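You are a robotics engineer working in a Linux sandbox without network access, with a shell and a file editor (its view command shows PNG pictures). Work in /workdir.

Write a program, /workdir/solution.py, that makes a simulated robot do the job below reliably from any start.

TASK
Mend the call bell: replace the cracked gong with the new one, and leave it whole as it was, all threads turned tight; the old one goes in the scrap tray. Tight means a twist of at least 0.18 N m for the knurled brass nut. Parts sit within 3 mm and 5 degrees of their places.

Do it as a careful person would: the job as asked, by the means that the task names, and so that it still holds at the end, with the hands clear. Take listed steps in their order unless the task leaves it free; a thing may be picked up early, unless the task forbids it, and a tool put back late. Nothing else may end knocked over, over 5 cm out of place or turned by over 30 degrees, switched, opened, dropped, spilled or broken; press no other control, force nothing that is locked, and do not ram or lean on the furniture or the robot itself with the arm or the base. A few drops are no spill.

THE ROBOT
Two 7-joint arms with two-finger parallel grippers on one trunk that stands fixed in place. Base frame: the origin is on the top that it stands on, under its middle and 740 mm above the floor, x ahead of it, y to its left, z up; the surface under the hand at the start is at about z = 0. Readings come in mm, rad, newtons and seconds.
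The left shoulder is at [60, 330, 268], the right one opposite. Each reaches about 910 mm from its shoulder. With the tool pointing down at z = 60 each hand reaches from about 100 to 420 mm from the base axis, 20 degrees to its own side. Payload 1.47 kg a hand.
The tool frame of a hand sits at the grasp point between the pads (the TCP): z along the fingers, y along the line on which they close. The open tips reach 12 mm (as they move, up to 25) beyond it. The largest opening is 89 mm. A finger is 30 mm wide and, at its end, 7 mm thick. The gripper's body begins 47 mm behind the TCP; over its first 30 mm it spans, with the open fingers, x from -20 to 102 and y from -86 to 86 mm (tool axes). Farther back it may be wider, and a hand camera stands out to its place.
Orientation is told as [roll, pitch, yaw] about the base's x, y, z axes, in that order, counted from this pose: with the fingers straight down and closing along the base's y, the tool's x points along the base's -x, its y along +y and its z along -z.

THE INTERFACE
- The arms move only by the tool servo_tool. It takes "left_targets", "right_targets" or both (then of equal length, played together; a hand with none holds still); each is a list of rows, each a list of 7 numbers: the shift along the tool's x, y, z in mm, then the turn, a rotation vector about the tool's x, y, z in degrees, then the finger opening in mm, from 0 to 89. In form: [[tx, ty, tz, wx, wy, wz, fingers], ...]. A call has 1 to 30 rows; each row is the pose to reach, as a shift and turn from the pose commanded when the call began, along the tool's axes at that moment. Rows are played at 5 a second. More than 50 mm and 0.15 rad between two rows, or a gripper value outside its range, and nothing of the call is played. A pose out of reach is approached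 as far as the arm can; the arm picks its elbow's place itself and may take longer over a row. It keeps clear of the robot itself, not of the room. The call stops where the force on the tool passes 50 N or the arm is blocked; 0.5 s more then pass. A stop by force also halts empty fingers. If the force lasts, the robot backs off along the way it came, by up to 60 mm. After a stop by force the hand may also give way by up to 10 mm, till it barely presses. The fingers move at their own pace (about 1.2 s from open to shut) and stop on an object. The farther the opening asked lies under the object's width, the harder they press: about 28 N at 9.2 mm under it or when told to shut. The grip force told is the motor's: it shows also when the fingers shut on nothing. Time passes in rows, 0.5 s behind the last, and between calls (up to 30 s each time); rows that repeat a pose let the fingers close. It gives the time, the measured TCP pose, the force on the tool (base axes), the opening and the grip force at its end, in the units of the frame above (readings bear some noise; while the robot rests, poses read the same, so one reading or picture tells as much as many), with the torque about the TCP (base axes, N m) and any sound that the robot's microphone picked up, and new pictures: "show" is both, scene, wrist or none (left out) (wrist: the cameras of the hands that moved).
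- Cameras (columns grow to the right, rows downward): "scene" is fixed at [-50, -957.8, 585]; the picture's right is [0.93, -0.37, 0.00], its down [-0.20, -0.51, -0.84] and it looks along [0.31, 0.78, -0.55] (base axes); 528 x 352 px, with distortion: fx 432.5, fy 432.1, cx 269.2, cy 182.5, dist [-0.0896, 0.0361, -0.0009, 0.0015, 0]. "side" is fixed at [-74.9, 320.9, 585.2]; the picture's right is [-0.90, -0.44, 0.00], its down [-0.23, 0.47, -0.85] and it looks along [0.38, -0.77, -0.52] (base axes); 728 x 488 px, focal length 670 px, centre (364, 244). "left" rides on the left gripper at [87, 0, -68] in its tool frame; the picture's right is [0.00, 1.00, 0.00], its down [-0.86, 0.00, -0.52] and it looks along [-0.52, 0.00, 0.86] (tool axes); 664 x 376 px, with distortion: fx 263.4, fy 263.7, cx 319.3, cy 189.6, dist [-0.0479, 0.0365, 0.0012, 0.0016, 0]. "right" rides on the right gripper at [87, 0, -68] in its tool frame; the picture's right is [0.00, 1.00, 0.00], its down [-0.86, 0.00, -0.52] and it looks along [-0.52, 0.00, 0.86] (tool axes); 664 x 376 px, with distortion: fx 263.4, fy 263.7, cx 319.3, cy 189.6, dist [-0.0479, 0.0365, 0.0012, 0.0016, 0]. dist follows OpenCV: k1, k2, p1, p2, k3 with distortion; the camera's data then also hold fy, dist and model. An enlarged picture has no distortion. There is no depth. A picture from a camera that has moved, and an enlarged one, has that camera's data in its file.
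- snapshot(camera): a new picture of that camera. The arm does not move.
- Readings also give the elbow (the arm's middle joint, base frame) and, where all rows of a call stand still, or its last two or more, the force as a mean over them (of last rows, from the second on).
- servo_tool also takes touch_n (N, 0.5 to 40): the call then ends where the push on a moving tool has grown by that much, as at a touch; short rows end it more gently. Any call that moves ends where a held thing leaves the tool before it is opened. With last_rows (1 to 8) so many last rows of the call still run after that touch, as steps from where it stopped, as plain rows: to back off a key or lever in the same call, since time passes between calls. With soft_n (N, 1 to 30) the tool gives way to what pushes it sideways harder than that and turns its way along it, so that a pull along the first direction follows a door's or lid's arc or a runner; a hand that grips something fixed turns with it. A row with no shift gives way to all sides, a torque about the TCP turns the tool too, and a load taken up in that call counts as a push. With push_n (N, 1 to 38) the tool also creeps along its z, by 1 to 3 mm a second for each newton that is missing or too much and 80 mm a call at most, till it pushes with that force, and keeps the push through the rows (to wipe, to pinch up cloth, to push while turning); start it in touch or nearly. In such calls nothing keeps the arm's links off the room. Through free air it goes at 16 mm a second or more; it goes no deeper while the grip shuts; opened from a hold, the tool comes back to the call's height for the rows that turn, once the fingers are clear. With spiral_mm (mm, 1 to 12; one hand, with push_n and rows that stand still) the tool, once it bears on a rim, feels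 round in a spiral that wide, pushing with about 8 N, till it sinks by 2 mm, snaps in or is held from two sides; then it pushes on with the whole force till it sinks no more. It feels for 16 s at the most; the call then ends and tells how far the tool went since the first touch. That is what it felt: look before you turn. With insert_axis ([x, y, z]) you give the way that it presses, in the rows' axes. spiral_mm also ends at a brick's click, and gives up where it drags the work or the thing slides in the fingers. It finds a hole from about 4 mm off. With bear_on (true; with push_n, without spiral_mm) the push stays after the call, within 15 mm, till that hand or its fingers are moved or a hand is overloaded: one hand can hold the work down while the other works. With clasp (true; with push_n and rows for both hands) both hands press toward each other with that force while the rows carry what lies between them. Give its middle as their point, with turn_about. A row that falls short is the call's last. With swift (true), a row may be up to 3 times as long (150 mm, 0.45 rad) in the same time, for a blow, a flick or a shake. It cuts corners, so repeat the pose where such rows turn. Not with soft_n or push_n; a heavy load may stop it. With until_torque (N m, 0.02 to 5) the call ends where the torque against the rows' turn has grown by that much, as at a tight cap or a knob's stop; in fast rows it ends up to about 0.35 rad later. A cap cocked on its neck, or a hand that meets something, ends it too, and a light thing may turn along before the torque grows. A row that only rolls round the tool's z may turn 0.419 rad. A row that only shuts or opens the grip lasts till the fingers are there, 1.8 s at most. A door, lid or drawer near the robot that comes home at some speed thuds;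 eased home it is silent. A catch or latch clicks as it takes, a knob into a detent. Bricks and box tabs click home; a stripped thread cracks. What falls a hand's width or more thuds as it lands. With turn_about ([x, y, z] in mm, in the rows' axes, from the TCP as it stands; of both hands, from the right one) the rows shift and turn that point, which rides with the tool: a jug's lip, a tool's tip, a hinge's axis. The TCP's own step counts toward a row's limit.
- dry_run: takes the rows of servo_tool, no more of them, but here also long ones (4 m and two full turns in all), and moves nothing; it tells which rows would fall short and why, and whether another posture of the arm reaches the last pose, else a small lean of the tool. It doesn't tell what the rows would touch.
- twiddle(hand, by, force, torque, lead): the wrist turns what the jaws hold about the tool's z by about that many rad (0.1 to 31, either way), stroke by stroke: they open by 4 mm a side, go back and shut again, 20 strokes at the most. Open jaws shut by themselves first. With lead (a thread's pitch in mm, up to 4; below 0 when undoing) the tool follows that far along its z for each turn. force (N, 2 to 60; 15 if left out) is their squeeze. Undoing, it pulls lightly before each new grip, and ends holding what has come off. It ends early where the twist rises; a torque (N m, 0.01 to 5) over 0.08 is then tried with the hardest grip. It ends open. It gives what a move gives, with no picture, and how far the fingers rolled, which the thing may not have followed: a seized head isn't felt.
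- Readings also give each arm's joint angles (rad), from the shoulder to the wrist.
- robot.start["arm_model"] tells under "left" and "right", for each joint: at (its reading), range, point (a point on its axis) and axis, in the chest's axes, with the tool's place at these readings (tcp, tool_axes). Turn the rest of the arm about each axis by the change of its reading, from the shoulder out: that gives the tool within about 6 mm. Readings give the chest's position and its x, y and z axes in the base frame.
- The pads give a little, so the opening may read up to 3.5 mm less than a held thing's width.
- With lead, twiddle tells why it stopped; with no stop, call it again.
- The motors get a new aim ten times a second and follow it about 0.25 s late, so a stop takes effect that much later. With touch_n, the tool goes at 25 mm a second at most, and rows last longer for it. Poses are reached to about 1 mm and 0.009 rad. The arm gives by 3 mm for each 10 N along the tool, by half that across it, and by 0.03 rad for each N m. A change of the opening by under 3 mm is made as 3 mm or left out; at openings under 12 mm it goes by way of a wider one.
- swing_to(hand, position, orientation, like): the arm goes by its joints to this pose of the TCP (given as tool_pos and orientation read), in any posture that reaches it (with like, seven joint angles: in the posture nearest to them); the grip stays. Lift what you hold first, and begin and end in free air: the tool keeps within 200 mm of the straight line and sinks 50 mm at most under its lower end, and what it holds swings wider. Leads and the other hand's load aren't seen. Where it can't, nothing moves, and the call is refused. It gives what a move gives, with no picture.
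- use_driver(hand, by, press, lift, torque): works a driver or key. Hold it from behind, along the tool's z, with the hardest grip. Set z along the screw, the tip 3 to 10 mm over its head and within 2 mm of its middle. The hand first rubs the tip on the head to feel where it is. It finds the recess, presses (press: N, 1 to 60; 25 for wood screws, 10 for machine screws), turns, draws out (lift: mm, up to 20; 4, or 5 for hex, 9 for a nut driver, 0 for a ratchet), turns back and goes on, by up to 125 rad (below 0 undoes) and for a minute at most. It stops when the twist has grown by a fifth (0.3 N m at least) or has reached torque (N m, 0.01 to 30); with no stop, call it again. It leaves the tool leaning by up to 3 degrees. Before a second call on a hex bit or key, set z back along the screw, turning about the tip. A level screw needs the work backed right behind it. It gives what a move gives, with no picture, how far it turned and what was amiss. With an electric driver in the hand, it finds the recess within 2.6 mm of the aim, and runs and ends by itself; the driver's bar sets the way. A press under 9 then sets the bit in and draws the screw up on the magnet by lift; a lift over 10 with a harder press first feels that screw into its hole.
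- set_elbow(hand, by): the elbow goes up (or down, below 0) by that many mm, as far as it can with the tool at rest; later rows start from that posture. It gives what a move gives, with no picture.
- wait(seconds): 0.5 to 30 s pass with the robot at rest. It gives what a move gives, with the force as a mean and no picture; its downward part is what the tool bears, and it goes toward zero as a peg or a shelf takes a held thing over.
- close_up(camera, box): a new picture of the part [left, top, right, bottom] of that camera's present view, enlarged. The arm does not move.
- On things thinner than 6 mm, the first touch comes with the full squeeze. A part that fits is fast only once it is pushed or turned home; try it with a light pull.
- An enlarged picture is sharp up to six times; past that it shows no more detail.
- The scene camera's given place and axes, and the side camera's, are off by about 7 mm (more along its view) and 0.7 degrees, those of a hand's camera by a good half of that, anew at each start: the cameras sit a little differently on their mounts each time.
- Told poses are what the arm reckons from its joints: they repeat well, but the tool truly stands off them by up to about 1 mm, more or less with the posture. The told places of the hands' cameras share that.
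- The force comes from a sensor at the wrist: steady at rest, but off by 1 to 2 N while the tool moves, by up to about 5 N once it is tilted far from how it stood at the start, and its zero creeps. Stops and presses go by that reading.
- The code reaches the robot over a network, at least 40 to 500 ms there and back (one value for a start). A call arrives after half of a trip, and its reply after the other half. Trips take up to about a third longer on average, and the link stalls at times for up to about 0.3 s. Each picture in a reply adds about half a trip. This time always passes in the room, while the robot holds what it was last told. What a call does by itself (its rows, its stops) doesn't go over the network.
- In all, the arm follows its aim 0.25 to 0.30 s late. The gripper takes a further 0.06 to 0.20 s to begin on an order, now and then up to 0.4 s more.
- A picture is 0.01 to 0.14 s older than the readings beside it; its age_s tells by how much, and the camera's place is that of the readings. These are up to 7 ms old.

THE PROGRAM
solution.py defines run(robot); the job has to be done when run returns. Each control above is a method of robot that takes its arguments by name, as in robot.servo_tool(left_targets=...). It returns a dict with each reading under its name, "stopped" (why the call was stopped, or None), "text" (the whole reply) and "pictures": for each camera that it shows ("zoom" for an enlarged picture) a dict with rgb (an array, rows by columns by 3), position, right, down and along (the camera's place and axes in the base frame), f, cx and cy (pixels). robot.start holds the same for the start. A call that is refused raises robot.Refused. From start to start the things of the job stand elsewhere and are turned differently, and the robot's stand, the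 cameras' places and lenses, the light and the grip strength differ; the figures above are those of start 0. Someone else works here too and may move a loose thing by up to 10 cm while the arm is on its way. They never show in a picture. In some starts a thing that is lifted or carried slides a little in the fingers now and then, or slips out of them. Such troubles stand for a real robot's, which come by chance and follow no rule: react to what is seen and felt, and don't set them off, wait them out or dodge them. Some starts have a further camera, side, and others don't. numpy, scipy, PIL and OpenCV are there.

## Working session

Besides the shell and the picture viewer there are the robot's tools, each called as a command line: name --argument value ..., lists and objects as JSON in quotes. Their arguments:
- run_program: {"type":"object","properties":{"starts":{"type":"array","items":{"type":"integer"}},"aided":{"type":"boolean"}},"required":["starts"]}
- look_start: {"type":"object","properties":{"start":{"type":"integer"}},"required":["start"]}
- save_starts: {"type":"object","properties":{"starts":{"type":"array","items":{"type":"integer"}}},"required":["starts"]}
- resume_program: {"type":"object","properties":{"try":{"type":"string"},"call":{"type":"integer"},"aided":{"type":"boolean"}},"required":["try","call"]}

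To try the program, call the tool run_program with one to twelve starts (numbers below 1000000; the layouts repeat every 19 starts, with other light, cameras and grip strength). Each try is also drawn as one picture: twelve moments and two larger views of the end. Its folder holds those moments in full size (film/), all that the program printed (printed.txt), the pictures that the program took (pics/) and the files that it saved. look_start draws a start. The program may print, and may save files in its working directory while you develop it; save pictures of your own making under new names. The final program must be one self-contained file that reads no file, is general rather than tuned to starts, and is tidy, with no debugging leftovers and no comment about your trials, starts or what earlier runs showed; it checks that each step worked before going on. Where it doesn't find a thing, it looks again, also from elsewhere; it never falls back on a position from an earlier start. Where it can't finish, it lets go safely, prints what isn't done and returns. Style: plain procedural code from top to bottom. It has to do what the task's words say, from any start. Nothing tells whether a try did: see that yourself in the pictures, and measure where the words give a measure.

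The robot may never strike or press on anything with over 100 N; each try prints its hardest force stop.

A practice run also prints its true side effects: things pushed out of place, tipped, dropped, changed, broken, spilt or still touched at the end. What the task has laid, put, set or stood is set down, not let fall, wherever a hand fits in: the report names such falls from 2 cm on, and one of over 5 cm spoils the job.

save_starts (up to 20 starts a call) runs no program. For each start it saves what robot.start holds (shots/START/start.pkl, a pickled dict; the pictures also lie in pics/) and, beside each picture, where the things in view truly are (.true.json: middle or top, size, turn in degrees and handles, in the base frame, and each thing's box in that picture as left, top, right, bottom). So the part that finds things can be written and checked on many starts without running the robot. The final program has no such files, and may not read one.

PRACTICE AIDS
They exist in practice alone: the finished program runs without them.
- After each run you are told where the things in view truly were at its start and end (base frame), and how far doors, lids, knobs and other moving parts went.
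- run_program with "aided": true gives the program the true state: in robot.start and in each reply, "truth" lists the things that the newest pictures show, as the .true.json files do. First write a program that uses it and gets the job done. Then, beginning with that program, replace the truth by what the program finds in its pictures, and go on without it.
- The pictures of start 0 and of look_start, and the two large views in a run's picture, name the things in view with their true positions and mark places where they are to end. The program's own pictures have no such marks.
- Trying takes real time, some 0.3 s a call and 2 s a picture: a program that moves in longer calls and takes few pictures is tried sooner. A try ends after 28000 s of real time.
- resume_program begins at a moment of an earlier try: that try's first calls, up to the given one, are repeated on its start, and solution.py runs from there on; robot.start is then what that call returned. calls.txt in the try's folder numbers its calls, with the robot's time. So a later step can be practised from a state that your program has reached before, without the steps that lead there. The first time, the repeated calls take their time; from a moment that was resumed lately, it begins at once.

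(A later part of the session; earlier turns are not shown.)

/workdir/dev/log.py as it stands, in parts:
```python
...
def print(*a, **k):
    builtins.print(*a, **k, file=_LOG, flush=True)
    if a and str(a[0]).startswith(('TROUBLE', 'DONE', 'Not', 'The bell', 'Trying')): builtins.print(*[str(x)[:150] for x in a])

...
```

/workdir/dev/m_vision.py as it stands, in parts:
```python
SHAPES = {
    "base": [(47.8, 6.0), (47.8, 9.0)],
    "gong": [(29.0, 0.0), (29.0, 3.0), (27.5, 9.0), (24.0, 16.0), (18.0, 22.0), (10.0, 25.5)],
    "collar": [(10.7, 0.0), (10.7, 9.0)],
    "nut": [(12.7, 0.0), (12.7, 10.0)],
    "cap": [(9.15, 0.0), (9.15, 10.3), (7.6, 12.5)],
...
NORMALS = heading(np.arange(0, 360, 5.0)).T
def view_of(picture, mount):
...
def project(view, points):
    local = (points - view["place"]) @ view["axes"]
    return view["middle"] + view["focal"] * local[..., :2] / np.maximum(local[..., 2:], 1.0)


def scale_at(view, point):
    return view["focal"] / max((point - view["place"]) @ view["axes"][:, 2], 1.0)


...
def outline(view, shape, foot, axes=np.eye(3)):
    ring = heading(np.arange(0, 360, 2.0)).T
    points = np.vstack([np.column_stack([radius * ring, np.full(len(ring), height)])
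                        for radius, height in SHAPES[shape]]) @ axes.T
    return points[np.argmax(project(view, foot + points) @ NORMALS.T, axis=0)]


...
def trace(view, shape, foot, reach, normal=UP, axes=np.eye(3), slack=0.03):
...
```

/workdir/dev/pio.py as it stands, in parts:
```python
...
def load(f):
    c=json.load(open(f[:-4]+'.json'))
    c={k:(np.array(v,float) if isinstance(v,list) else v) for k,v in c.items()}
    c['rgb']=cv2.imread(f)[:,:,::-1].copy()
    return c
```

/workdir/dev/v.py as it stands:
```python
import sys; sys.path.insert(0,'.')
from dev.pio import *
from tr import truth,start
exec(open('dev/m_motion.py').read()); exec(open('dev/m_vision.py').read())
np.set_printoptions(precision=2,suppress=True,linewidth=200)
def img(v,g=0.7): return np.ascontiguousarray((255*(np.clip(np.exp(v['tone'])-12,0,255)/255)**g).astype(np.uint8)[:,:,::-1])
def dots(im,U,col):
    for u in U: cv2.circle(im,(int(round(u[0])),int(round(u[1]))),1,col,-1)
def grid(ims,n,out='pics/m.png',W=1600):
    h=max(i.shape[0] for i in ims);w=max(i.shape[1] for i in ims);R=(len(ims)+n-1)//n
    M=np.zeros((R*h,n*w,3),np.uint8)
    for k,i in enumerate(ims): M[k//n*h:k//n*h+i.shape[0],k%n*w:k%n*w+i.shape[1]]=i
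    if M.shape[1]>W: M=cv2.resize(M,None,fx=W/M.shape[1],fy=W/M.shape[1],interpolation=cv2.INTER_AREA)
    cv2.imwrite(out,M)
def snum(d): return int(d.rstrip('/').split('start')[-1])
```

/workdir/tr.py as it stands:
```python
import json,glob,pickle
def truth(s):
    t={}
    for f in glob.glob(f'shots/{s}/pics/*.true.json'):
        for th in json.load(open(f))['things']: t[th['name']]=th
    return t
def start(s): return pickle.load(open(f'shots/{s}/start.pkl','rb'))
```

```bash
cd /workdir && sed -n '/#57 /,$p' runs/025_start3/log.txt | cut -c1-230 | sed 's/the force on the tool.*//' | head -330
```

```text
   #57 se r t118 319.1 -380.7 110.0 -114.9 0.0 F -0.3 0.0 0.0 Tz -0.01 w 17.6 g 28 | 
      TRUE cap [320, -380, 89] y-89 t0
   #58 dry_run every row is in reach
CHOSE 18.0 [ 242.9 -445.3   27.3 -114.9    0. ]
   #59 se r t122 242.3 -445.5 72.4 -114.9 0.0 F -0.1 0.0 0.0 Tz 0.0 w 17.6 g 28 | 
      TRUE cap [243, -445, 52] y-89 t0
   #60 se r t124 243.8 -445.2 39.6 -114.8 0.0 F -0.2 0.2 0.1 Tz 0.01 w 17.6 g 28 | 
      TRUE cap [245, -444, 19] y-89 t0
   #61 se r t127 243.9 -445.0 27.4 -114.8 -0.1 F -0.1 0.1 0.1 Tz 0.0 w 17.6 g 28 | stopped in row 13 (right hand): touch
      TRUE cap [245, -445, 7] y-89 t0; base [320, -380, 40] y-90 t0
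   #62 se r t129 243.9 -445.0 27.4 -114.8 0.0 F -0.2 0.1 0.2 Tz 0.0 w 32.8 g 0 | 
   #63 se r t131 243.0 -445.0 130.0 -114.9 0.1 F -0.2 0.0 0.1 Tz 0.0 w 32.8 g 0 | 
   #64 snapshot {'camera': 'right'}
   #65 close_up {'camera': 'right', 'box': [283, 124, 347, 188]}
SEEN cap 0.99 [ 244.38 -444.68    0.  ] 1.0 -0.13
STEP 4 loosen_nut after call 65
   #66 se r t134 320.2 -380.1 129.8 -114.9 -0.2 F -0.2 -0.1 0.0 Tz 0.0 w 42.1 g 0 | 
   #67 close_up {'camera': 'right', 'box': [220, 71, 411, 262]}
BELL [ 319.73 -381.02    0.  ] 0.78 -0.09
   #68 se r t139 319.1 -381.5 84.1 -132.7 -0.1 F -0.1 -0.1 0.1 Tz 0.01 w 42.1 g 0 | 
   #69 close_up {'camera': 'right', 'box': [195, 85, 435, 325]}
BELL [ 319.75 -380.49    0.  ] 0.57 -0.17
   #70 se r t141 319.8 -380.8 84.1 -133.2 -0.1 F -0.2 0.1 0.2 Tz 0.0 w 42.1 g 0 | 
   #71 se r t142 320.0 -381.6 83.2 -132.8 0.4 F -0.1 0.2 -0.4 Tz 0.0 w 42.1 g 0 | 
   #72 se r t144 319.5 -381.1 83.5 -132.8 -0.1 F 0.1 0.0 -0.1 Tz 0.01 w 42.1 g 0 | 
   #73 se r t145 319.6 -381.2 84.7 -133.3 -0.0 F 0.0 -0.1 0.1 Tz 0.0 w 42.1 g 0 | 
   #74 se r t146 320.0 -380.3 83.4 -132.7 -0.1 F -0.1 -0.1 0.2 Tz 0.0 w 42.1 g 0 | 
   #75 se r t148 319.7 -380.1 83.5 -132.7 -0.1 F -1.3 1.2 0.5 Tz 0.02 w 25.7 g 28 | 
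HELD [ 0.71 -0.59 27.5 ]
   #76 se r t150 319.8 -379.9 83.5 -127.1 -0.2 F -0.2 0.7 0.1 Tz -0.13 w 25.0 g 28 | 
   #77 se r t151 319.6 -380.1 83.5 -120.7 0.0 F 0.0 0.1 -0.1 Tz -0.02 w 25.0 g 28 | 
      TRUE nut [320, -380, 61] y-85 t0
   #78 se r t153 319.6 -380.1 83.5 -115.0 0.0 F -0.1 -0.1 0.1 Tz -0.05 w 25.0 g 28 | 
      TRUE nut [320, -380, 61] y-79 t0
   #79 se r t155 319.5 -380.1 83.6 -108.8 0.0 F -0.2 0.2 0.1 Tz 0.0 w 25.0 g 28 | 
      TRUE nut [320, -380, 61] y-73 t0
   #80 se r t157 319.5 -380.1 83.6 -102.7 0.0 F -2.8 1.6 1.5 Tz -0.03 w 25.0 g 28 | 
      TRUE red collar [320, -380, 52] y-90 t0; nut [320, -380, 61] y-67 t0
   #81 se r t158 319.5 -380.1 83.6 -96.9 0.0 F -2.6 2.6 1.4 Tz -0.03 w 25.0 g 28 | 
      TRUE nut [320, -380, 61] y-61 t0
   #82 se r t160 319.6 -380.3 83.6 -96.9 0.0 F -0.2 0.0 0.0 Tz 0.0 w 42.1 g 0 | 
STEP 5 release_base after call 82
   #83 se r t162 294.8 -435.2 200.0 -114.7 0.2 F -0.1 0.1 -0.1 Tz 0.0 w 42.1 g 0 | 
   #84 se l t165 330.6 -362.8 65.6 -115.1 68.3 F 0.0 -0.2 -0.8 Tz -0.02 w 71.8 g 0 | 
   #85 se l t167 349.1 -321.4 121.8 -115.0 68.3 F 0.1 -0.2 -0.4 Tz -0.02 w 71.8 g 0 | 
   #86 sw l t170 295.6 -4.2 248.7 -89.3 54.4 F -0.1 -0.4 -0.3 Tz 0.03 w 71.8 g 0 | 
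   #87 sw l t173 295.8 -4.0 247.3 -54.7 36.7 F -0.2 -0.1 -0.2 Tz 0.04 w 71.8 g 0 | 
   #88 sw l t176 209.1 149.2 340.1 -50.4 0.0 F 0.1 0.1 -0.2 Tz 0.0 w 71.8 g 0 | 
STEP 6 unscrew_nut after call 88
   #89 se r t178 319.8 -380.6 130.0 -114.7 0.0 F -0.3 0.1 0.0 Tz 0.0 w 42.1 g 0 | 
   #90 close_up {'camera': 'right', 'box': [220, 72, 411, 263]}
BELL [ 320.1  -380.97    0.  ] 0.89 -0.08
   #91 se r t182 320.0 -380.3 84.0 -115.2 -0.0 F -0.2 0.1 0.0 Tz 0.0 w 42.1 g 0 | 
   #92 close_up {'camera': 'right', 'box': [193, 82, 435, 324]}
BELL [ 319.85 -380.73    0.  ] 0.67 -0.04
   #93 se r t184 320.1 -380.8 83.8 -115.2 0.1 F -0.3 0.0 -0.2 Tz 0.0 w 42.1 g 0 | 
   #94 se r t185 320.4 -381.1 84.0 -114.7 -0.4 F 0.0 0.0 -0.1 Tz 0.0 w 42.1 g 0 | 
   #95 se r t187 320.6 -381.1 84.0 -114.7 0.0 F -0.3 0.2 -0.1 Tz 0.0 w 42.1 g 0 | 
   #96 se r t188 319.3 -380.9 82.6 -115.2 0.0 F -0.1 0.2 0.1 Tz 0.01 w 42.1 g 0 | 
   #97 se r t189 320.6 -381.6 84.3 -114.7 -0.0 F -0.3 0.2 -0.2 Tz 0.0 w 42.1 g 0 | 
   #98 se r t191 319.2 -381.3 84.0 -114.7 0.0 F -2.6 1.2 0.5 Tz -0.01 w 26.1 g 28 | 
HELD [-0.68 -0.87 27.99]
   #99 tw r t259 320.3 -380.2 87.7 -175.0 0.2 F -0.3 0.0 -0.1 Tz 0.0 w 38.6 g 0 | fingers rolled: -17.802 / strokes: 6
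      TRUE red collar [320, -380, 52] y-88 t0; nut [320, -380, 65] y-122 t0; cracked gong [320, -380, 34] y-88 t0; base [320, -380, 40] y-88 t0
   #100 tw r t335 318.8 -380.7 91.1 -164.8 -0.1 F -0.1 0.1 0.0 Tz 0.0 w 38.6 g 0 | fingers rolled: -15.882 / strokes: 6
      TRUE red collar [319, -380, 52] y-87 t0; nut [319, -380, 68] y66 t0; cracked gong [319, -380, 34] y-88 t0; base [319, -380, 40] y-88 t0
   #101 tw r t367 318.7 -381.1 96.5 -174.8 -0.5 F -0.1 0.1 -0.7 Tz 0.0 w 26.1 g 28 | fingers rolled: -6.109 / strokes: 3 / stopped: it has come off its thread and is still held
      TRUE nut [319, -381, 73] y56 t1
   #102 se r t374 318.7 -380.6 107.0 -22.2 -0.6 F -0.2 0.1 -0.3 Tz 0.0 w 26.1 g 28 | 
      TRUE nut [319, -380, 84] y-152 t1
   #103 se r t379 319.0 -381.7 112.8 -174.9 -0.6 F 0.0 -0.1 -0.4 Tz 0.0 w 26.1 g 28 | 
      TRUE nut [320, -381, 90] y55 t1
   #104 dry_run every row is in reach
CHOSE 18.0 [ 319.6 -481.3   28.  -114.9    0. ]
   #105 se r t384 319.4 -480.7 72.3 -115.0 -0.2 F -0.2 0.2 -0.5 Tz 0.01 w 26.1 g 28 | 
      TRUE nut [320, -481, 49] y115 t1
   #106 se r t386 319.4 -481.9 40.1 -115.0 -0.2 F -0.1 0.2 -0.2 Tz 0.01 w 26.1 g 28 | 
      TRUE nut [320, -482, 17] y115 t1
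   #107 se r t389 319.8 -481.6 28.3 -115.0 0.3 F 0.0 0.1 0.1 Tz 0.0 w 26.1 g 28 | stopped in row 12 (right hand): touch
      TRUE nut [320, -482, 5] y115 t1
   #108 se r t391 319.8 -481.6 28.3 -115.0 0.3 F -0.1 0.2 -0.1 Tz 0.0 w 38.6 g 0 | 
      TRUE nut [320, -482, 5] y115 t0
   #109 se r t393 320.1 -481.8 129.9 -115.0 0.3 F -0.1 0.2 -0.3 Tz 0.0 w 38.6 g 0 | 
   #110 snapshot {'camera': 'right'}
   #111 close_up {'camera': 'right', 'box': [277, 117, 350, 190]}
SEEN nut 0.97 [ 319.7  -481.69    0.  ] 0.88 0.05
STEP 7 take_collar after call 111
   #112 se r t397 318.4 -380.7 130.0 -114.6 -0.1 F 0.0 0.0 -0.2 Tz 0.0 w 38.6 g 0 | 
   #113 close_up {'camera': 'right', 'box': [220, 73, 410, 263]}
BELL [ 318.96 -380.87    0.  ] 0.97 -0.15
   #114 se r t401 319.7 -380.6 75.1 -115.0 -0.1 F -0.1 0.3 -0.1 Tz 0.0 w 38.6 g 0 | 
   #115 close_up {'camera': 'right', 'box': [188, 85, 443, 340]}
BELL [ 319.16 -380.59    0.  ] 0.56 -0.12
   #116 se r t403 318.3 -381.0 74.7 -115.1 -0.2 F 0.1 0.2 0.0 Tz 0.01 w 38.6 g 0 | 
   #117 se r t404 319.8 -380.7 74.9 -115.0 -0.1 F 0.1 0.2 -0.1 Tz 0.0 w 38.6 g 0 | 
   #118 se r t406 318.4 -380.8 74.9 -114.6 0.4 F 0.0 0.2 -0.1 Tz 0.0 w 38.6 g 0 | 
   #119 se r t407 319.3 -381.5 74.9 -115.0 -0.1 F 0.0 0.2 -0.2 Tz 0.0 w 38.6 g 0 | 
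   #120 se r t408 319.0 -380.1 74.6 -115.0 -0.1 F -0.1 0.1 -0.1 Tz 0.0 w 38.6 g 0 | 
   #121 se r t410 319.0 -380.1 74.6 -115.0 -0.1 F -0.1 -0.1 -0.2 Tz 0.0 w 21.4 g 28 | 
HELD [ 0.77 -0.43 27.6 ]
   #122 se r t413 318.6 -380.2 113.3 -115.1 -0.1 F -0.1 0.2 -0.3 Tz 0.0 w 21.4 g 28 | 
      TRUE red collar [319, -380, 90] y-87 t1
   #123 dry_run every row is in reach
CHOSE 16.8 [ 393.4 -468.    27.6 -114.9    0. ]
   #124 se r t416 393.4 -467.5 72.2 -114.5 0.3 F -0.1 0.1 -0.1 Tz 0.0 w 21.4 g 28 | 
      TRUE red collar [394, -468, 49] y-87 t0
   #125 se r t419 393.7 -468.1 40.4 -115.0 -0.2 F -0.1 0.2 -0.2 Tz 0.0 w 21.4 g 28 | 
      TRUE red collar [394, -468, 17] y-87 t0
   #126 se r t422 393.7 -468.1 27.6 -115.0 -0.2 F 0.1 0.0 0.3 Tz 0.0 w 21.4 g 28 | stopped in row 13 (right hand): touch
      TRUE red collar [394, -468, 5] y-87 t0
   #127 se r t424 393.7 -468.1 27.6 -115.0 -0.2 F 0.0 0.0 0.0 Tz 0.0 w 34.3 g 0 | 
   #128 se r t426 393.6 -468.0 130.4 -115.0 -0.2 F 0.1 0.0 -0.2 Tz -0.01 w 34.3 g 0 | 
   #129 snapshot {'camera': 'right'}
   #130 close_up {'camera': 'right', 'box': [281, 116, 349, 185]}
SEEN collar 0.96 [ 393.92 -468.51    0.  ] 1.0 0.11
STEP 8 scrap_gong after call 130
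   #131 se r t431 272.1 -585.3 190.0 -50.3 20.1 F 0.1 0.0 -0.3 Tz -0.01 w 88.9 g 0 | 
   #132 snapshot {'camera': 'right'}
TRAY [[ 189.34202576 -627.63525391]
 [ 301.40133667 -672.93579102]
 [ 350.57214355 -551.30273438]
 [ 238.5128479  -506.00219727]]
   #133 se r t435 318.9 -380.6 130.3 -114.9 0.0 F -0.1 -0.1 -0.3 Tz 0.0 w 74.1 g 0 | 
   #134 close_up {'camera': 'right', 'box': [220, 72, 410, 263]}
BELL [ 319.14 -380.83    0.  ] 0.99 -0.05
   #135 se r t441 320.2 -381.0 45.6 -114.9 0.1 F 0.2 0.1 -0.1 Tz 0.01 w 74.1 g 0 | 
   #136 close_up {'camera': 'right', 'box': [162, 66, 472, 376]}
BELL [ 319.09 -380.48    0.  ] 0.53 -0.27
   #137 se r t442 318.5 -381.1 44.5 -114.9 0.1 F 0.1 0.1 -0.3 Tz 0.0 w 74.1 g 0 | 
   #138 se r t444 319.2 -380.3 45.5 -114.9 0.1 F 0.1 0.2 -0.3 Tz 0.01 w 74.1 g 0 | 
   #139 se r t445 318.8 -381.4 45.6 -114.9 -0.5 F 0.1 0.1 -0.4 Tz -0.01 w 74.1 g 0 | 
   #140 se r t446 319.3 -380.6 45.5 -114.9 0.0 F 0.1 0.1 -0.4 Tz 0.0 w 74.1 g 0 | 
   #141 se r t448 319.8 -380.7 45.4 -114.9 0.1 F 0.1 0.1 -0.3 Tz 0.0 w 74.1 g 0 | 
   #142 se r t450 319.8 -380.7 45.4 -114.9 0.1 F 0.0 0.1 -0.1 Tz -0.01 w 58.1 g 28 | 
      TRUE cracked gong [320, -381, 34] y-88 t2
HELD [ 0.34  0.62 24.4 ]
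   #143 se r t453 319.7 -381.0 112.9 -114.9 0.1 F 0.2 0.2 -0.9 Tz 0.0 w 58.1 g 27 | 
      TRUE cracked gong [320, -381, 102] y-88 t2
   #144 dry_run every row is in reach
CHOSE 11.1 [ 270.3 -589.4   28.4 -159.9    0. ]
   #145 se r t457 269.0 -588.8 73.3 -160.1 0.0 F 0.2 0.1 -1.0 Tz 0.0 w 58.1 g 27 | 
      TRUE cracked gong [270, -589, 62] y-133 t2
   #146 se r t459 270.2 -589.7 40.4 -160.1 0.3 F 0.3 0.1 -0.8 Tz 0.0 w 58.1 g 27 | 
      TRUE cracked gong [271, -590, 29] y-133 t2
   #147 se r t462 271.2 -589.0 28.9 -159.5 0.0 F -0.2 0.1 0.3 Tz 0.01 w 58.1 g 27 | stopped in row 12 (right hand): touch
      TRUE cracked gong [272, -589, 18] y-133 t2
   #148 se r t464 271.2 -589.0 28.9 -159.5 0.0 F 0.0 -0.1 -0.1 Tz 0.0 w 71.4 g 0 | 
      TRUE cracked gong [272, -590, 17] y-132 t0
   #149 se r t466 271.3 -589.3 130.2 -159.6 -0.0 F 0.2 -0.1 -0.3 Tz 0.0 w 71.4 g 0 | 
STEP 9 fit_loose new gong after call 149
   #150 dry_run every row is in reach
CHOSE 15.0 [ 293.2 -251.5   24.3 -114.9    0. ]
   #151 se r t471 293.2 -251.9 130.5 -115.0 -0.2 F 0.1 0.2 -0.4 Tz 0.0 w 74.1 g 0 | 
   #152 snapshot {'camera': 'right'}
   #153 close_up {'camera': 'right', 'box': [259, 98, 373, 212]}
SEEN new gong 0.98 [ 293.66 -247.36    0.  ] 0.5 0.52
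   #154 se r t477 293.8 -251.0 320.4 18.4 25.0 F 0.2 0.2 -0.6 Tz -0.01 w 74.1 g 0 | 
   #155 snapshot {'camera': 'right'}
   #156 close_up {'camera': 'right', 'box': [282, 159, 346, 223]}
SEEN new gong 0.9 [ 292.89 -250.11    0.  ] 0.85 0.08
   #157 se r t484 292.3 -250.4 64.1 -115.0 -0.2 F 0.0 0.0 -0.4 Tz 0.0 w 74.1 g 0 | 
      TRUE gong [196, -239, 13] y-56 t0
   #158 se r t487 292.9 -249.9 24.4 -114.9 0.2 F 0.3 0.0 -0.5 Tz 0.0 w 74.1 g 0 | 
   #159 close_up {'camera': 'right', 'box': [222, 158, 406, 342]}
NEAR new gong [ 292.   -244.79    0.  ] 0.0 0.0
TROUBLE the new gong is no longer between the fingers
   #160 snapshot {'camera': 'scene'}
   #161 snapshot {'camera': 'right'}
   #162 dry_run every row is in reach
CHOSE 15.0 [ 292.9 -250.1   24.3 -114.9    0. ]
   #163 se r t492 293.2 -249.8 130.0 -114.8 -0.1 F 0.1 0.2 -0.5 Tz -0.01 w 74.1 g 0 | 
   #164 snapshot {'camera': 'right'}
   #165 close_up {'camera': 'right', 'box': [376, 51, 500, 175]}
SEEN new gong 0.86 [ 195.51 -239.19    0.  ] 0.44 0.09
   #166 se r t498 292.4 -250.0 320.2 19.0 24.8 F 0.0 0.1 -0.4 Tz -0.02 w 74.1 g 0 | 
   #167 snapshot {'camera': 'right'}
   #168 close_up {'camera': 'right', 'box': [258, 211, 322, 275]}
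SEEN new gong 0.99 [ 193.82 -239.91    0.  ] 0.62 -0.04
   #169 dry_run every row is in reach
CHOSE 8.6 [ 192.7 -242.2   27.2 -114.9   16. ]
   #170 se r t506 193.0 -241.5 129.8 -115.0 15.7 F 0.0 -0.1 -0.3 Tz 0.0 w 74.1 g 0 | 
   #171 snapshot {'camera': 'right'}
   #172 close_up {'camera': 'right', 'box': [258, 144, 365, 251]}
SEEN new gong 0.97 [ 197.16 -237.1     0.  ] 0.64 0.37
   #173 se r t510 196.1 -239.4 67.3 -114.9 16.3 F 0.1 -0.1 -0.5 Tz 0.0 w 74.1 g 0 | 
   #174 se r t513 195.9 -239.6 26.9 -115.0 15.8 F 0.2 -0.1 -0.3 Tz -0.01 w 74.1 g 0 | 
   #175 close_up {'camera': 'right', 'box': [226, 174, 402, 350]}
NEAR new gong [ 196.62 -237.98    0.  ] 0.54 0.83
   #176 se r t515 195.8 -240.6 27.0 -115.0 15.8 F 0.2 -0.2 -0.3 Tz -0.01 w 74.1 g 0 | 
   #177 se r t516 195.7 -240.8 27.3 -114.7 16.2 F 0.1 -0.2 -0.5 Tz -0.01 w 74.1 g 0 | 
   #178 se r t517 195.4 -238.9 27.5 -114.7 16.1 F -0.1 -0.2 -0.4 Tz 0.0 w 74.1 g 0 | 
   #179 se r t518 195.7 -240.5 27.3 -115.2 16.2 F 0.2 0.0 -0.4 Tz -0.01 w 74.1 g 0 | 
   #180 se r t520 195.6 -240.7 27.2 -115.2 15.6 F 0.2 0.0 -0.3 Tz -0.01 w 74.1 g 0 | 
   #181 close_up {'camera': 'right', 'box': [227, 174, 403, 349]}
NEAR new gong [ 196.51 -237.79   -0.  ] 0.57 0.91
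   #182 se r t522 195.6 -240.5 27.1 -114.5 16.2 F 0.0 0.0 -0.3 Tz 0.0 w 74.1 g 0 | 
   #183 se r t523 195.1 -239.9 26.9 -114.9 16.1 F -0.1 -0.2 -0.4 Tz 0.0 w 74.1 g 0 | 
   #184 se r t524 195.1 -239.9 26.9 -114.9 16.1 F 0.0 -0.2 -0.1 Tz 0.0 w 74.1 g 0 | 
   #185 se r t526 195.6 -240.5 27.8 -115.0 15.6 F -0.1 -0.2 -0.4 Tz 0.0 w 74.1 g 0 | 
   #186 se r t527 195.6 -240.3 27.7 -115.0 16.1 F 0.2 -0.1 -0.4 Tz -0.01 w 74.1 g 0 | 
   #187 close_up {'camera': 'right', 'box': [228, 173, 403, 348]}
NEAR new gong [ 196.54 -237.93   -0.  ] 0.49 0.66
TROUBLE the new gong is no longer between the fingers
   #188 snapshot {'camera': 'scene'}
   #189 snapshot {'camera': 'right'}
   #190 dry_run every row is in reach
CHOSE 8.6 [ 195.4 -240.1   27.2 -114.9   16. ]
   #191 se r t531 195.5 -239.9 129.8 -114.9 16.2 F 0.0 0.3 -0.5 Tz 0.0 w 74.1 g 0 | 
   #192 snapshot {'camera': 'right'}
   #193 close_up {'camera': 'right', 'box': [260, 141, 367, 248]}
SEEN new gong 0.98 [ 197.15 -237.3     0.  ] 0.65 0.37
   #194 se r t534 195.7 -239.4 67.1 -114.9 15.8 F 0.0 -0.2 -0.2 Tz 0.0 w 74.1 g 0 | 
   #195 se r t538 196.3 -239.6 26.7 -114.9 15.8 F 0.2 -0.3 -0.3 Tz -0.01 w 74.1 g 0 | 
   #196 close_up {'camera': 'right', 'box': [227, 173, 403, 349]}
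NEAR new gong [ 196.68 -237.68    0.  ] 0.57 0.89
   #197 se r t539 196.0 -240.2 27.9 -114.9 16.3 F 0.3 -0.1 -0.3 Tz -0.01 w 74.1 g 0 | 
   #198 se r t541 195.0 -240.1 27.0 -114.9 15.8 F 0.2 -0.1 -0.4 Tz -0.01 w 74.1 g 0 | 
   #199 se r t542 196.4 -239.6 26.7 -114.9 15.8 F 0.2 -0.3 -0.4 Tz -0.02 w 74.1 g 0 | 
   #200 se r t543 195.5 -240.1 27.6 -114.9 16.3 F 0.1 -0.2 -0.4 Tz -0.01 w 74.1 g 0 | 
   #201 se r t544 195.5 -240.0 27.6 -114.9 15.8 F 0.2 -0.2 -0.3 Tz -0.02 w 74.1 g 0 | 
   #202 close_up {'camera': 'right', 'box': [227, 173, 402, 348]}
NEAR new gong [ 196.62 -237.89    0.  ] 0.46 0.66
TROUBLE the new gong is no longer between the fingers
   #203 snapshot {'camera': 'scene'}
   #204 snapshot {'camera': 'right'}
STEP 10 fit_loose collar after call 204
   #205 dry_run every row is in reach
CHOSE 15.0 [ 393.9 -468.5   27.9 -114.9    0. ]
   #206 se r t551 394.1 -468.3 130.1 -114.8 0.4 F 0.2 0.3 -0.3 Tz 0.0 w 37.8 g 0 | 
   #207 snapshot {'camera': 'right'}
   #208 close_up {'camera': 'right', 'box': [281, 119, 349, 187]}
SEEN collar 0.95 [ 394.21 -468.48    0.  ] 1.0 0.12
   #209 se r t554 394.5 -468.0 67.7 -114.8 -0.2 F 0.4 0.2 -0.4 Tz 0.0 w 37.8 g 0 | 
   #210 se r t557 393.8 -468.1 27.5 -114.8 -0.2 F 0.4 0.0 -0.3 Tz 0.0 w 37.8 g 0 | 
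   #211 close_up {'camera': 'right', 'box': [263, 195, 363, 295]}
NEAR collar [ 394.05 -468.04    0.  ] 1.0 -0.0
   #212 se r t559 393.9 -468.2 27.6 -115.3 -0.2 F 0.4 0.0 -0.3 Tz 0.0 w 21.4 g 28 | 
      TRUE red collar [395, -468, 5] y-87 t0
HELD [-0.13 -0.07 27.6 ]
   #213 close_up {'camera': 'right', 'box': [260, 192, 369, 300]}
INHAND collar [ 0.3  -0.19 -0.  ] 0.94 -0.11
   #214 se r t561 394.4 -468.4 43.2 -114.7 0.4 F 0.3 -0.2 -0.6 Tz -0.01 w 21.4 g 28 | 
      TRUE red collar [395, -469, 20] y-86 t1
   #215 se r t564 318.3 -381.0 120.5 -114.8 -0.1 F 0.3 0.0 -0.3 Tz 0.0 w 21.4 g 28 | 
      TRUE red collar [319, -381, 97] y-86 t0
   #216 close_up {'camera': 'right', 'box': [216, 75, 415, 274]}
BELL [ 318.93 -380.94    0.  ] 0.94 -0.13
   #217 close_up {'camera': 'right', 'box': [260, 191, 369, 300]}
INHAND collar [ 0.36 -0.26  0.  ] 0.99 -0.2
   #218 se r t566 319.1 -380.7 108.9 -114.8 0.0 F 0.4 -0.1 -0.7 Tz 0.0 w 21.4 g 28 | 
      TRUE red collar [320, -381, 86] y-86 t0
   #219 se r t568 319.0 -380.5 110.2 -115.3 -0.0 F 0.3 0.1 -0.4 Tz 0.0 w 21.4 g 28 | 
      TRUE red collar [319, -381, 87] y-87 t0
   #220 se r t569 318.4 -381.5 109.2 -114.8 0.0 F 0.3 0.0 -0.4 Tz 0.0 w 21.4 g 29 | 
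      TRUE red collar [319, -382, 86] y-86 t0
   #221 se r t570 319.1 -380.7 110.4 -114.8 -0.1 F 0.4 -0.1 -0.3 Tz 0.0 w 21.4 g 28 | 
      TRUE red collar [319, -381, 87] y-86 t0
   #222 se r t572 319.7 -381.0 109.1 -114.8 0.0 F 0.2 0.1 -0.3 Tz 0.0 w 21.4 g 28 | 
      TRUE red collar [320, -381, 86] y-86 t0
   #223 close_up {'camera': 'right', 'box': [212, 76, 422, 287]}
BELL [ 319.22 -380.7     0.  ] 0.86 -0.09
   #224 se r t575 319.3 -381.1 94.0 -114.8 0.0 F 0.1 0.5 0.0 Tz 0.0 w 21.4 g 28 | stopped in row 13 (right hand): touch
      TRUE red collar [320, -381, 71] y-86 t0
LANDED collar 19.4 [ 0.13 -0.29]
   #225 se r t577 319.6 -381.0 94.1 -114.8 0.0 F 0.1 0.1 0.2 Tz 0.0 w 21.4 g 28 | stopped in row 3 (right hand): touch
LANDED collar 19.5 [ 0.43 -0.19]
   #226 se r t578 319.5 -380.9 93.9 -114.8 0.0 F 0.0 0.2 0.0 Tz 0.0 w 21.4 g 28 | stopped in row 3 (right hand): touch
LANDED collar 19.3 [ 0.33 -0.09]
TROUBLE the collar does not go down the post
   #227 snapshot {'camera': 'scene'}
   #228 snapshot {'camera': 'right'}
```

```bash
cd /workdir && ls runs/025_start3 runs/025_start3/pics | head -150 | tr '\n' ' '; cat dev/pio.py mont.py; sed -n 98,106p runs/025_start3/calls.txt | cut -c1-300; python3 -c "
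from tr import *
s=start(3); print(s['arm_model']['right']['range'])"
```

```text
runs/025_start3: calls.txt film film.png job0.pkl job1.pkl job10.pkl job2.pkl job3.pkl job4.pkl job5.pkl job6.pkl job7.pkl job8.pkl job9.pkl log.txt pics printed.txt solution.py start.pkl  runs/025_start3/pics: 000_left.json 000_left.png 000_right.json 000_right.png 000_scene.json 000_scene.png 000_side.json 000_side.png 003_left.json 003_left.png 007_right.json 007_right.png 011_right.json 011_right.png 012_zoom.json 012_zoom.png 015_right.json 015_right.png 016_zoom.json 016_zoom.png 020_right.json 020_right.png 021_zoom.json 021_zoom.png 024_right.json 024_right.png 025_zoom.json 025_zoom.png 028_right.json 028_right.png 029_zoom.json 029_zoom.png 032_right.json 032_right.png 033_zoom.json 033_zoom.png 037_zoom.json 037_zoom.png 044_zoom.json 044_zoom.png 057_zoom.json 057_zoom.png 059_zoom.json 059_zoom.png 083_right.json 083_right.png 084_zoom.json 084_zoom.png 086_zoom.json 086_zoom.png 089_zoom.json 089_zoom.png 114_zoom.json 114_zoom.png 116_zoom.json 116_zoom.png 139_right.json 139_right.png 140_zoom.json 140_zoom.png 142_zoom.json 142_zoom.png 144_zoom.json 144_zoom.png 159_right.json 159_right.png 160_zoom.json 160_zoom.png 163_right.json 163_right.png 165_zoom.json 165_zoom.png 167_zoom.json 167_zoom.png 184_right.json 184_right.png 185_zoom.json 185_zoom.png 187_right.json 187_right.png 188_zoom.json 188_zoom.png 192_zoom.json 192_zoom.png 193_scene.json 193_scene.png 194_right.json 194_right.png 197_right.json 197_right.png 198_zoom.json 198_zoom.png 200_right.json 200_right.png 201_zoom.json 201_zoom.png 204_right.json 204_right.png 205_zoom.json 205_zoom.png 208_zoom.json 208_zoom.png 215_zoom.json 215_zoom.png 221_zoom.json 221_zoom.png 222_scene.json 222_scene.png 223_right.json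 223_right.png 226_right.json 226_right.png 227_zoom.json 227_zoom.png 230_zoom.json 230_zoom.png 236_zoom.json 236_zoom.png 237_scene.json 237_scene.png 238_right.json 238_right.png 241_right.json 241_right.png 242_zoom.json 242_zoom.png 245_zoom.json 245_zoom.png import json,glob,cv2,numpy as np
def load(f):
    c=json.load(open(f[:-4]+'.json'))
    c={k:(np.array(v,float) if isinstance(v,list) else v) for k,v in c.items()}
    c['rgb']=cv2.imread(f)[:,:,::-1].copy()
    return c
import sys,cv2,numpy as np
out=sys.argv[1]; n=int(sys.argv[2]); fs=sys.argv[3:]
ims=[cv2.imread(f) for f in fs]
W=max(i.shape[1] for i in ims);H=max(i.shape[0] for i in ims)
R=(len(ims)+n-1)//n
M=np.zeros((R*H,n*W,3),np.uint8)
for k,i in enumerate(ims):
    i=i.copy();cv2.putText(i,fs[k].split('/')[-1],(4,14),0,0.45,(0,255,255),1)
    M[k//n*H:k//n*H+i.shape[0],k%n*W:k%n*W+i.shape[1]]=i
if M.shape[1]>1600: M=cv2.resize(M,None,fx=1600/M.shape[1],fy=1600/M.shape[1],interpolation=cv2.INTER_AREA)
cv2.imwrite(out,M)
98 191.2 s servo_tool
99 258.7 s twiddle
100 334.6 s twiddle
101 366.6 s twiddle
102 373.6 s servo_tool
103 378.8 s servo_tool
104 379.9 s dry_run
105 383.6 s servo_tool
106 386.0 s servo_tool
[[-3.05433, 3.05433], [-2.02458, 2.05949], [-3.05433, 3.05433], [-0.05236, 3.15905], [-3.05433, 3.05433], [-1.65806, 3.10669], [-3.05433, 3.05433]]
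```

```bash
cd /workdir && P=runs/025_start3/pics; ls $P | tail -14 | tr '\n' ' '; python3 mont.py pics/m.png 4 $P/{165,167,185,188,198,205,208,245}_zoom.png $(ls $P/*_zoom.png | tail -4)
```

```text
245_zoom.json 245_zoom.png 247_zoom.json 247_zoom.png 250_zoom.json 250_zoom.png 251_zoom.json 251_zoom.png 257_zoom.json 257_zoom.png 262_scene.json 262_scene.png 263_right.json 263_right.png 
```

View /workdir/pics/m.png

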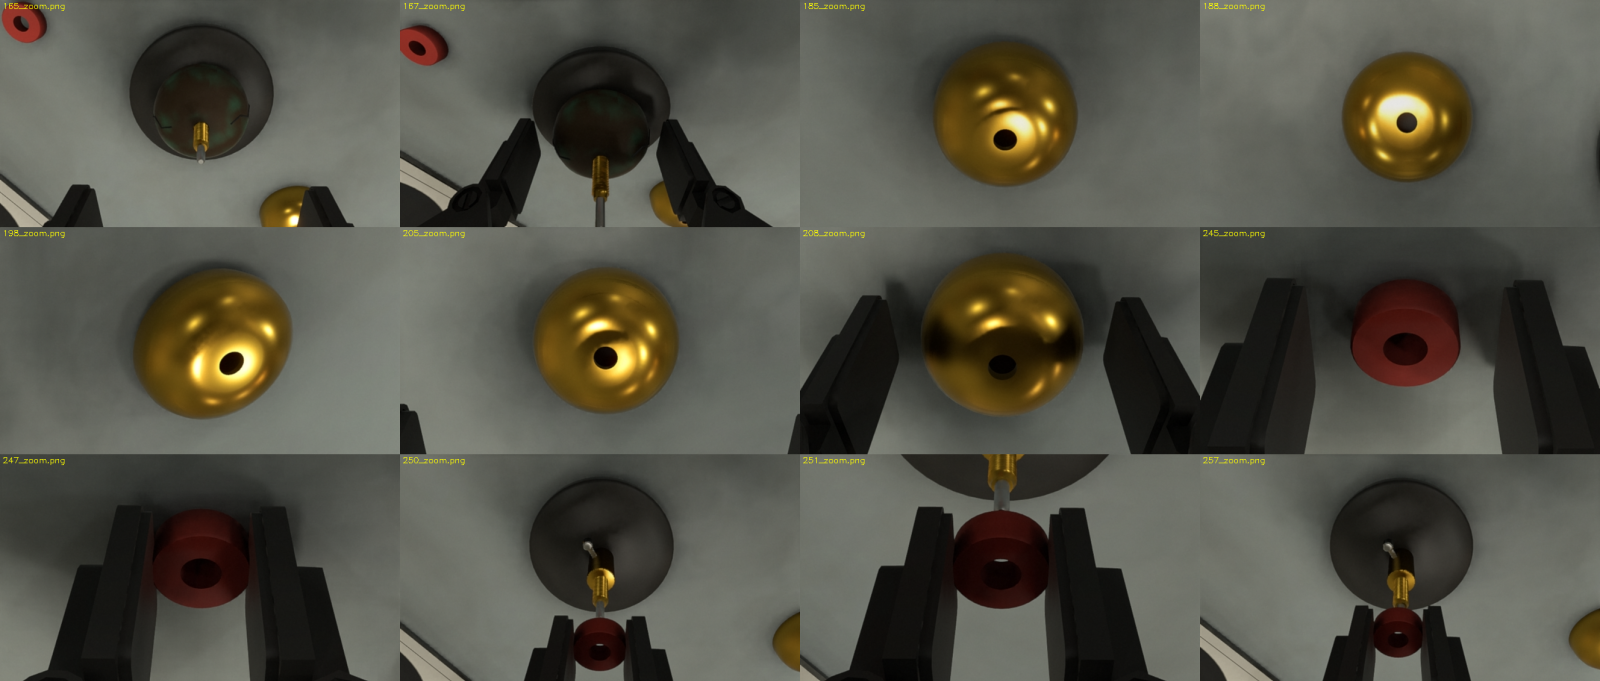

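```bash
cd /workdir && cat > dev/t7.py <<'E'
exec(open('dev/v.py').read())
import pickle
job=pickle.load(open('runs/025_start3/job9.pkl','rb')); m=job['mount']; print(m)
P='runs/025_start3/pics/%03d_zoom.png'
sets={0:[185,188],1:[198,201,205,208,227]}
pos0=np.array([[293,-249],[196,-239.]])
data=[]
ims=[]
for k,ns in sets.items():
  for n in ns:
    v=view_of(load(P%n),m); t=v['tone']
    mask=ndimage.binary_fill_holes(ndimage.binary_closing((t[...,0]-t[...,2])>0.3,iterations=3))
    lab,c=ndimage.label(mask); u=project(v,np.array([*pos0[k],10])).astype(int); mask=lab==lab[u[1],u[0]]
    pts=np.argwhere(mask)[:,::-1]
    sup=(pts@NORMALS.T).max(axis=0)+0.5
    # hole
    top=np.array([*pos0[k],26.]);
    SHAPES['hole']=[(4.5,0.0)]
    h=trace(v,'hole',top,5)
    print(n,'hole',h['foot'],h['share'],h['swell'])
    data.append((k,v,sup))
def prof(x):
    R,H,z0,p,rt=x
    a=np.radians(np.linspace(0,90,16))
    return [(R,0)]+[(rt+(R-rt)*np.cos(t)**(2/p) if t<1.57 else rt,z0+(H-z0)*np.sin(t)**(2/p)) for t in a]
def res(x):
    SHAPES['gong']=prof(x[:5]); out=[]
    for k,v,sup in data:
        foot=np.array([*x[5+2*k:7+2*k],0])
        px=project(v,foot+outline(v,'gong',foot))
        out.append((np.sum(px*NORMALS,axis=1)-sup)/scale_at(v,foot))
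    return np.concatenate(out+[[ (x[1]-26)*3,(x[3]-2)*3]])
f=least_squares(res,np.array([29,26,2,2,5,*pos0.ravel()]),loss='soft_l1',f_scale=0.2,diff_step=1e-3)
print(f.x,np.std(f.fun)); print(np.array(prof(f.x[:5])).T)
print(f.fun[:-2].reshape(len(data),-1)[:,::4])
E
python3 dev/t7.py
```

```text
[ 1.21  2.75 -0.15  0.06  0.35 -0.38]
185 hole [ 293.02 -249.08   26.  ] 1.0 -0.2942270871528365
188 hole [ 293.4 -250.    26. ] 1.0 -0.2741573000431507
198 hole [ 195.58 -239.1    26.  ] 1.0 -0.3422692626360126
201 hole [ 196.06 -239.85   26.  ] 0.8333333333333334 -0.3201386528958444
205 hole [ 196.24 -239.03   26.  ] 1.0 -0.27966180006761704
208 hole [ 196.33 -238.4    26.  ] 0.9027777777777778 -0.09105255302970865
227 hole [ 196.28 -239.15   26.  ] 1.0 -0.27908550850856556
[  28.7    26.      8.41    1.98   12.04  293.11 -249.8   196.11 -239.54] 0.23804265268752148
[[28.7  28.7  28.61 28.33 27.88 27.25 26.45 25.49 24.39 23.15 21.79 20.32 18.76 17.13 15.46 13.75 12.04]
 [ 0.    8.41 10.21 12.01 13.79 15.51 17.15 18.7  20.14 21.45 22.62 23.63 24.47 25.13 25.62 25.91 26.  ]]
[[-0.19 -0.34 -0.32 -0.13 -0.    0.14  0.25  0.18  0.3   0.5   0.29  0.37  0.19  0.03 -0.1  -0.17 -0.17 -0.32]
 [-0.35 -0.17 -0.05  0.08  0.22  0.33  0.37  0.36  0.34  0.25  0.01 -0.12 -0.16 -0.19 -0.28 -0.41 -0.53 -0.48]
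 [ 0.14  0.11  0.17  0.23  0.28  0.2   0.27  0.12  0.29  0.22  0.06 -0.09 -0.21 -0.23 -0.12 -0.28 -0.22 -0.29]
 [-0.25 -0.38 -0.18 -0.1   0.04  0.26  0.37  0.39  0.56  0.55  0.24  0.31  0.15 -0.15 -0.33 -0.43 -0.5  -0.48]
 [-0.09 -0.13 -0.2  -0.24 -0.12 -0.06 -0.1  -0.1  -0.04  0.23 -0.08  0.14  0.17  0.13  0.03  0.07  0.07 -0.23]
 [ 0.02 -0.21 -0.15 -0.18 -0.18 -0.12  0.02  0.2  -0.05  0.21  0.21  0.46  0.33  0.32  0.18  0.08  0.01 -0.27]
 [ 0.19  0.02 -0.03 -0.11 -0.05 -0.08 -0.11 -0.14 -0.13 -0.05 -0.13  0.05  0.14  0.1   0.08  0.16  0.15 -0.07]]
```

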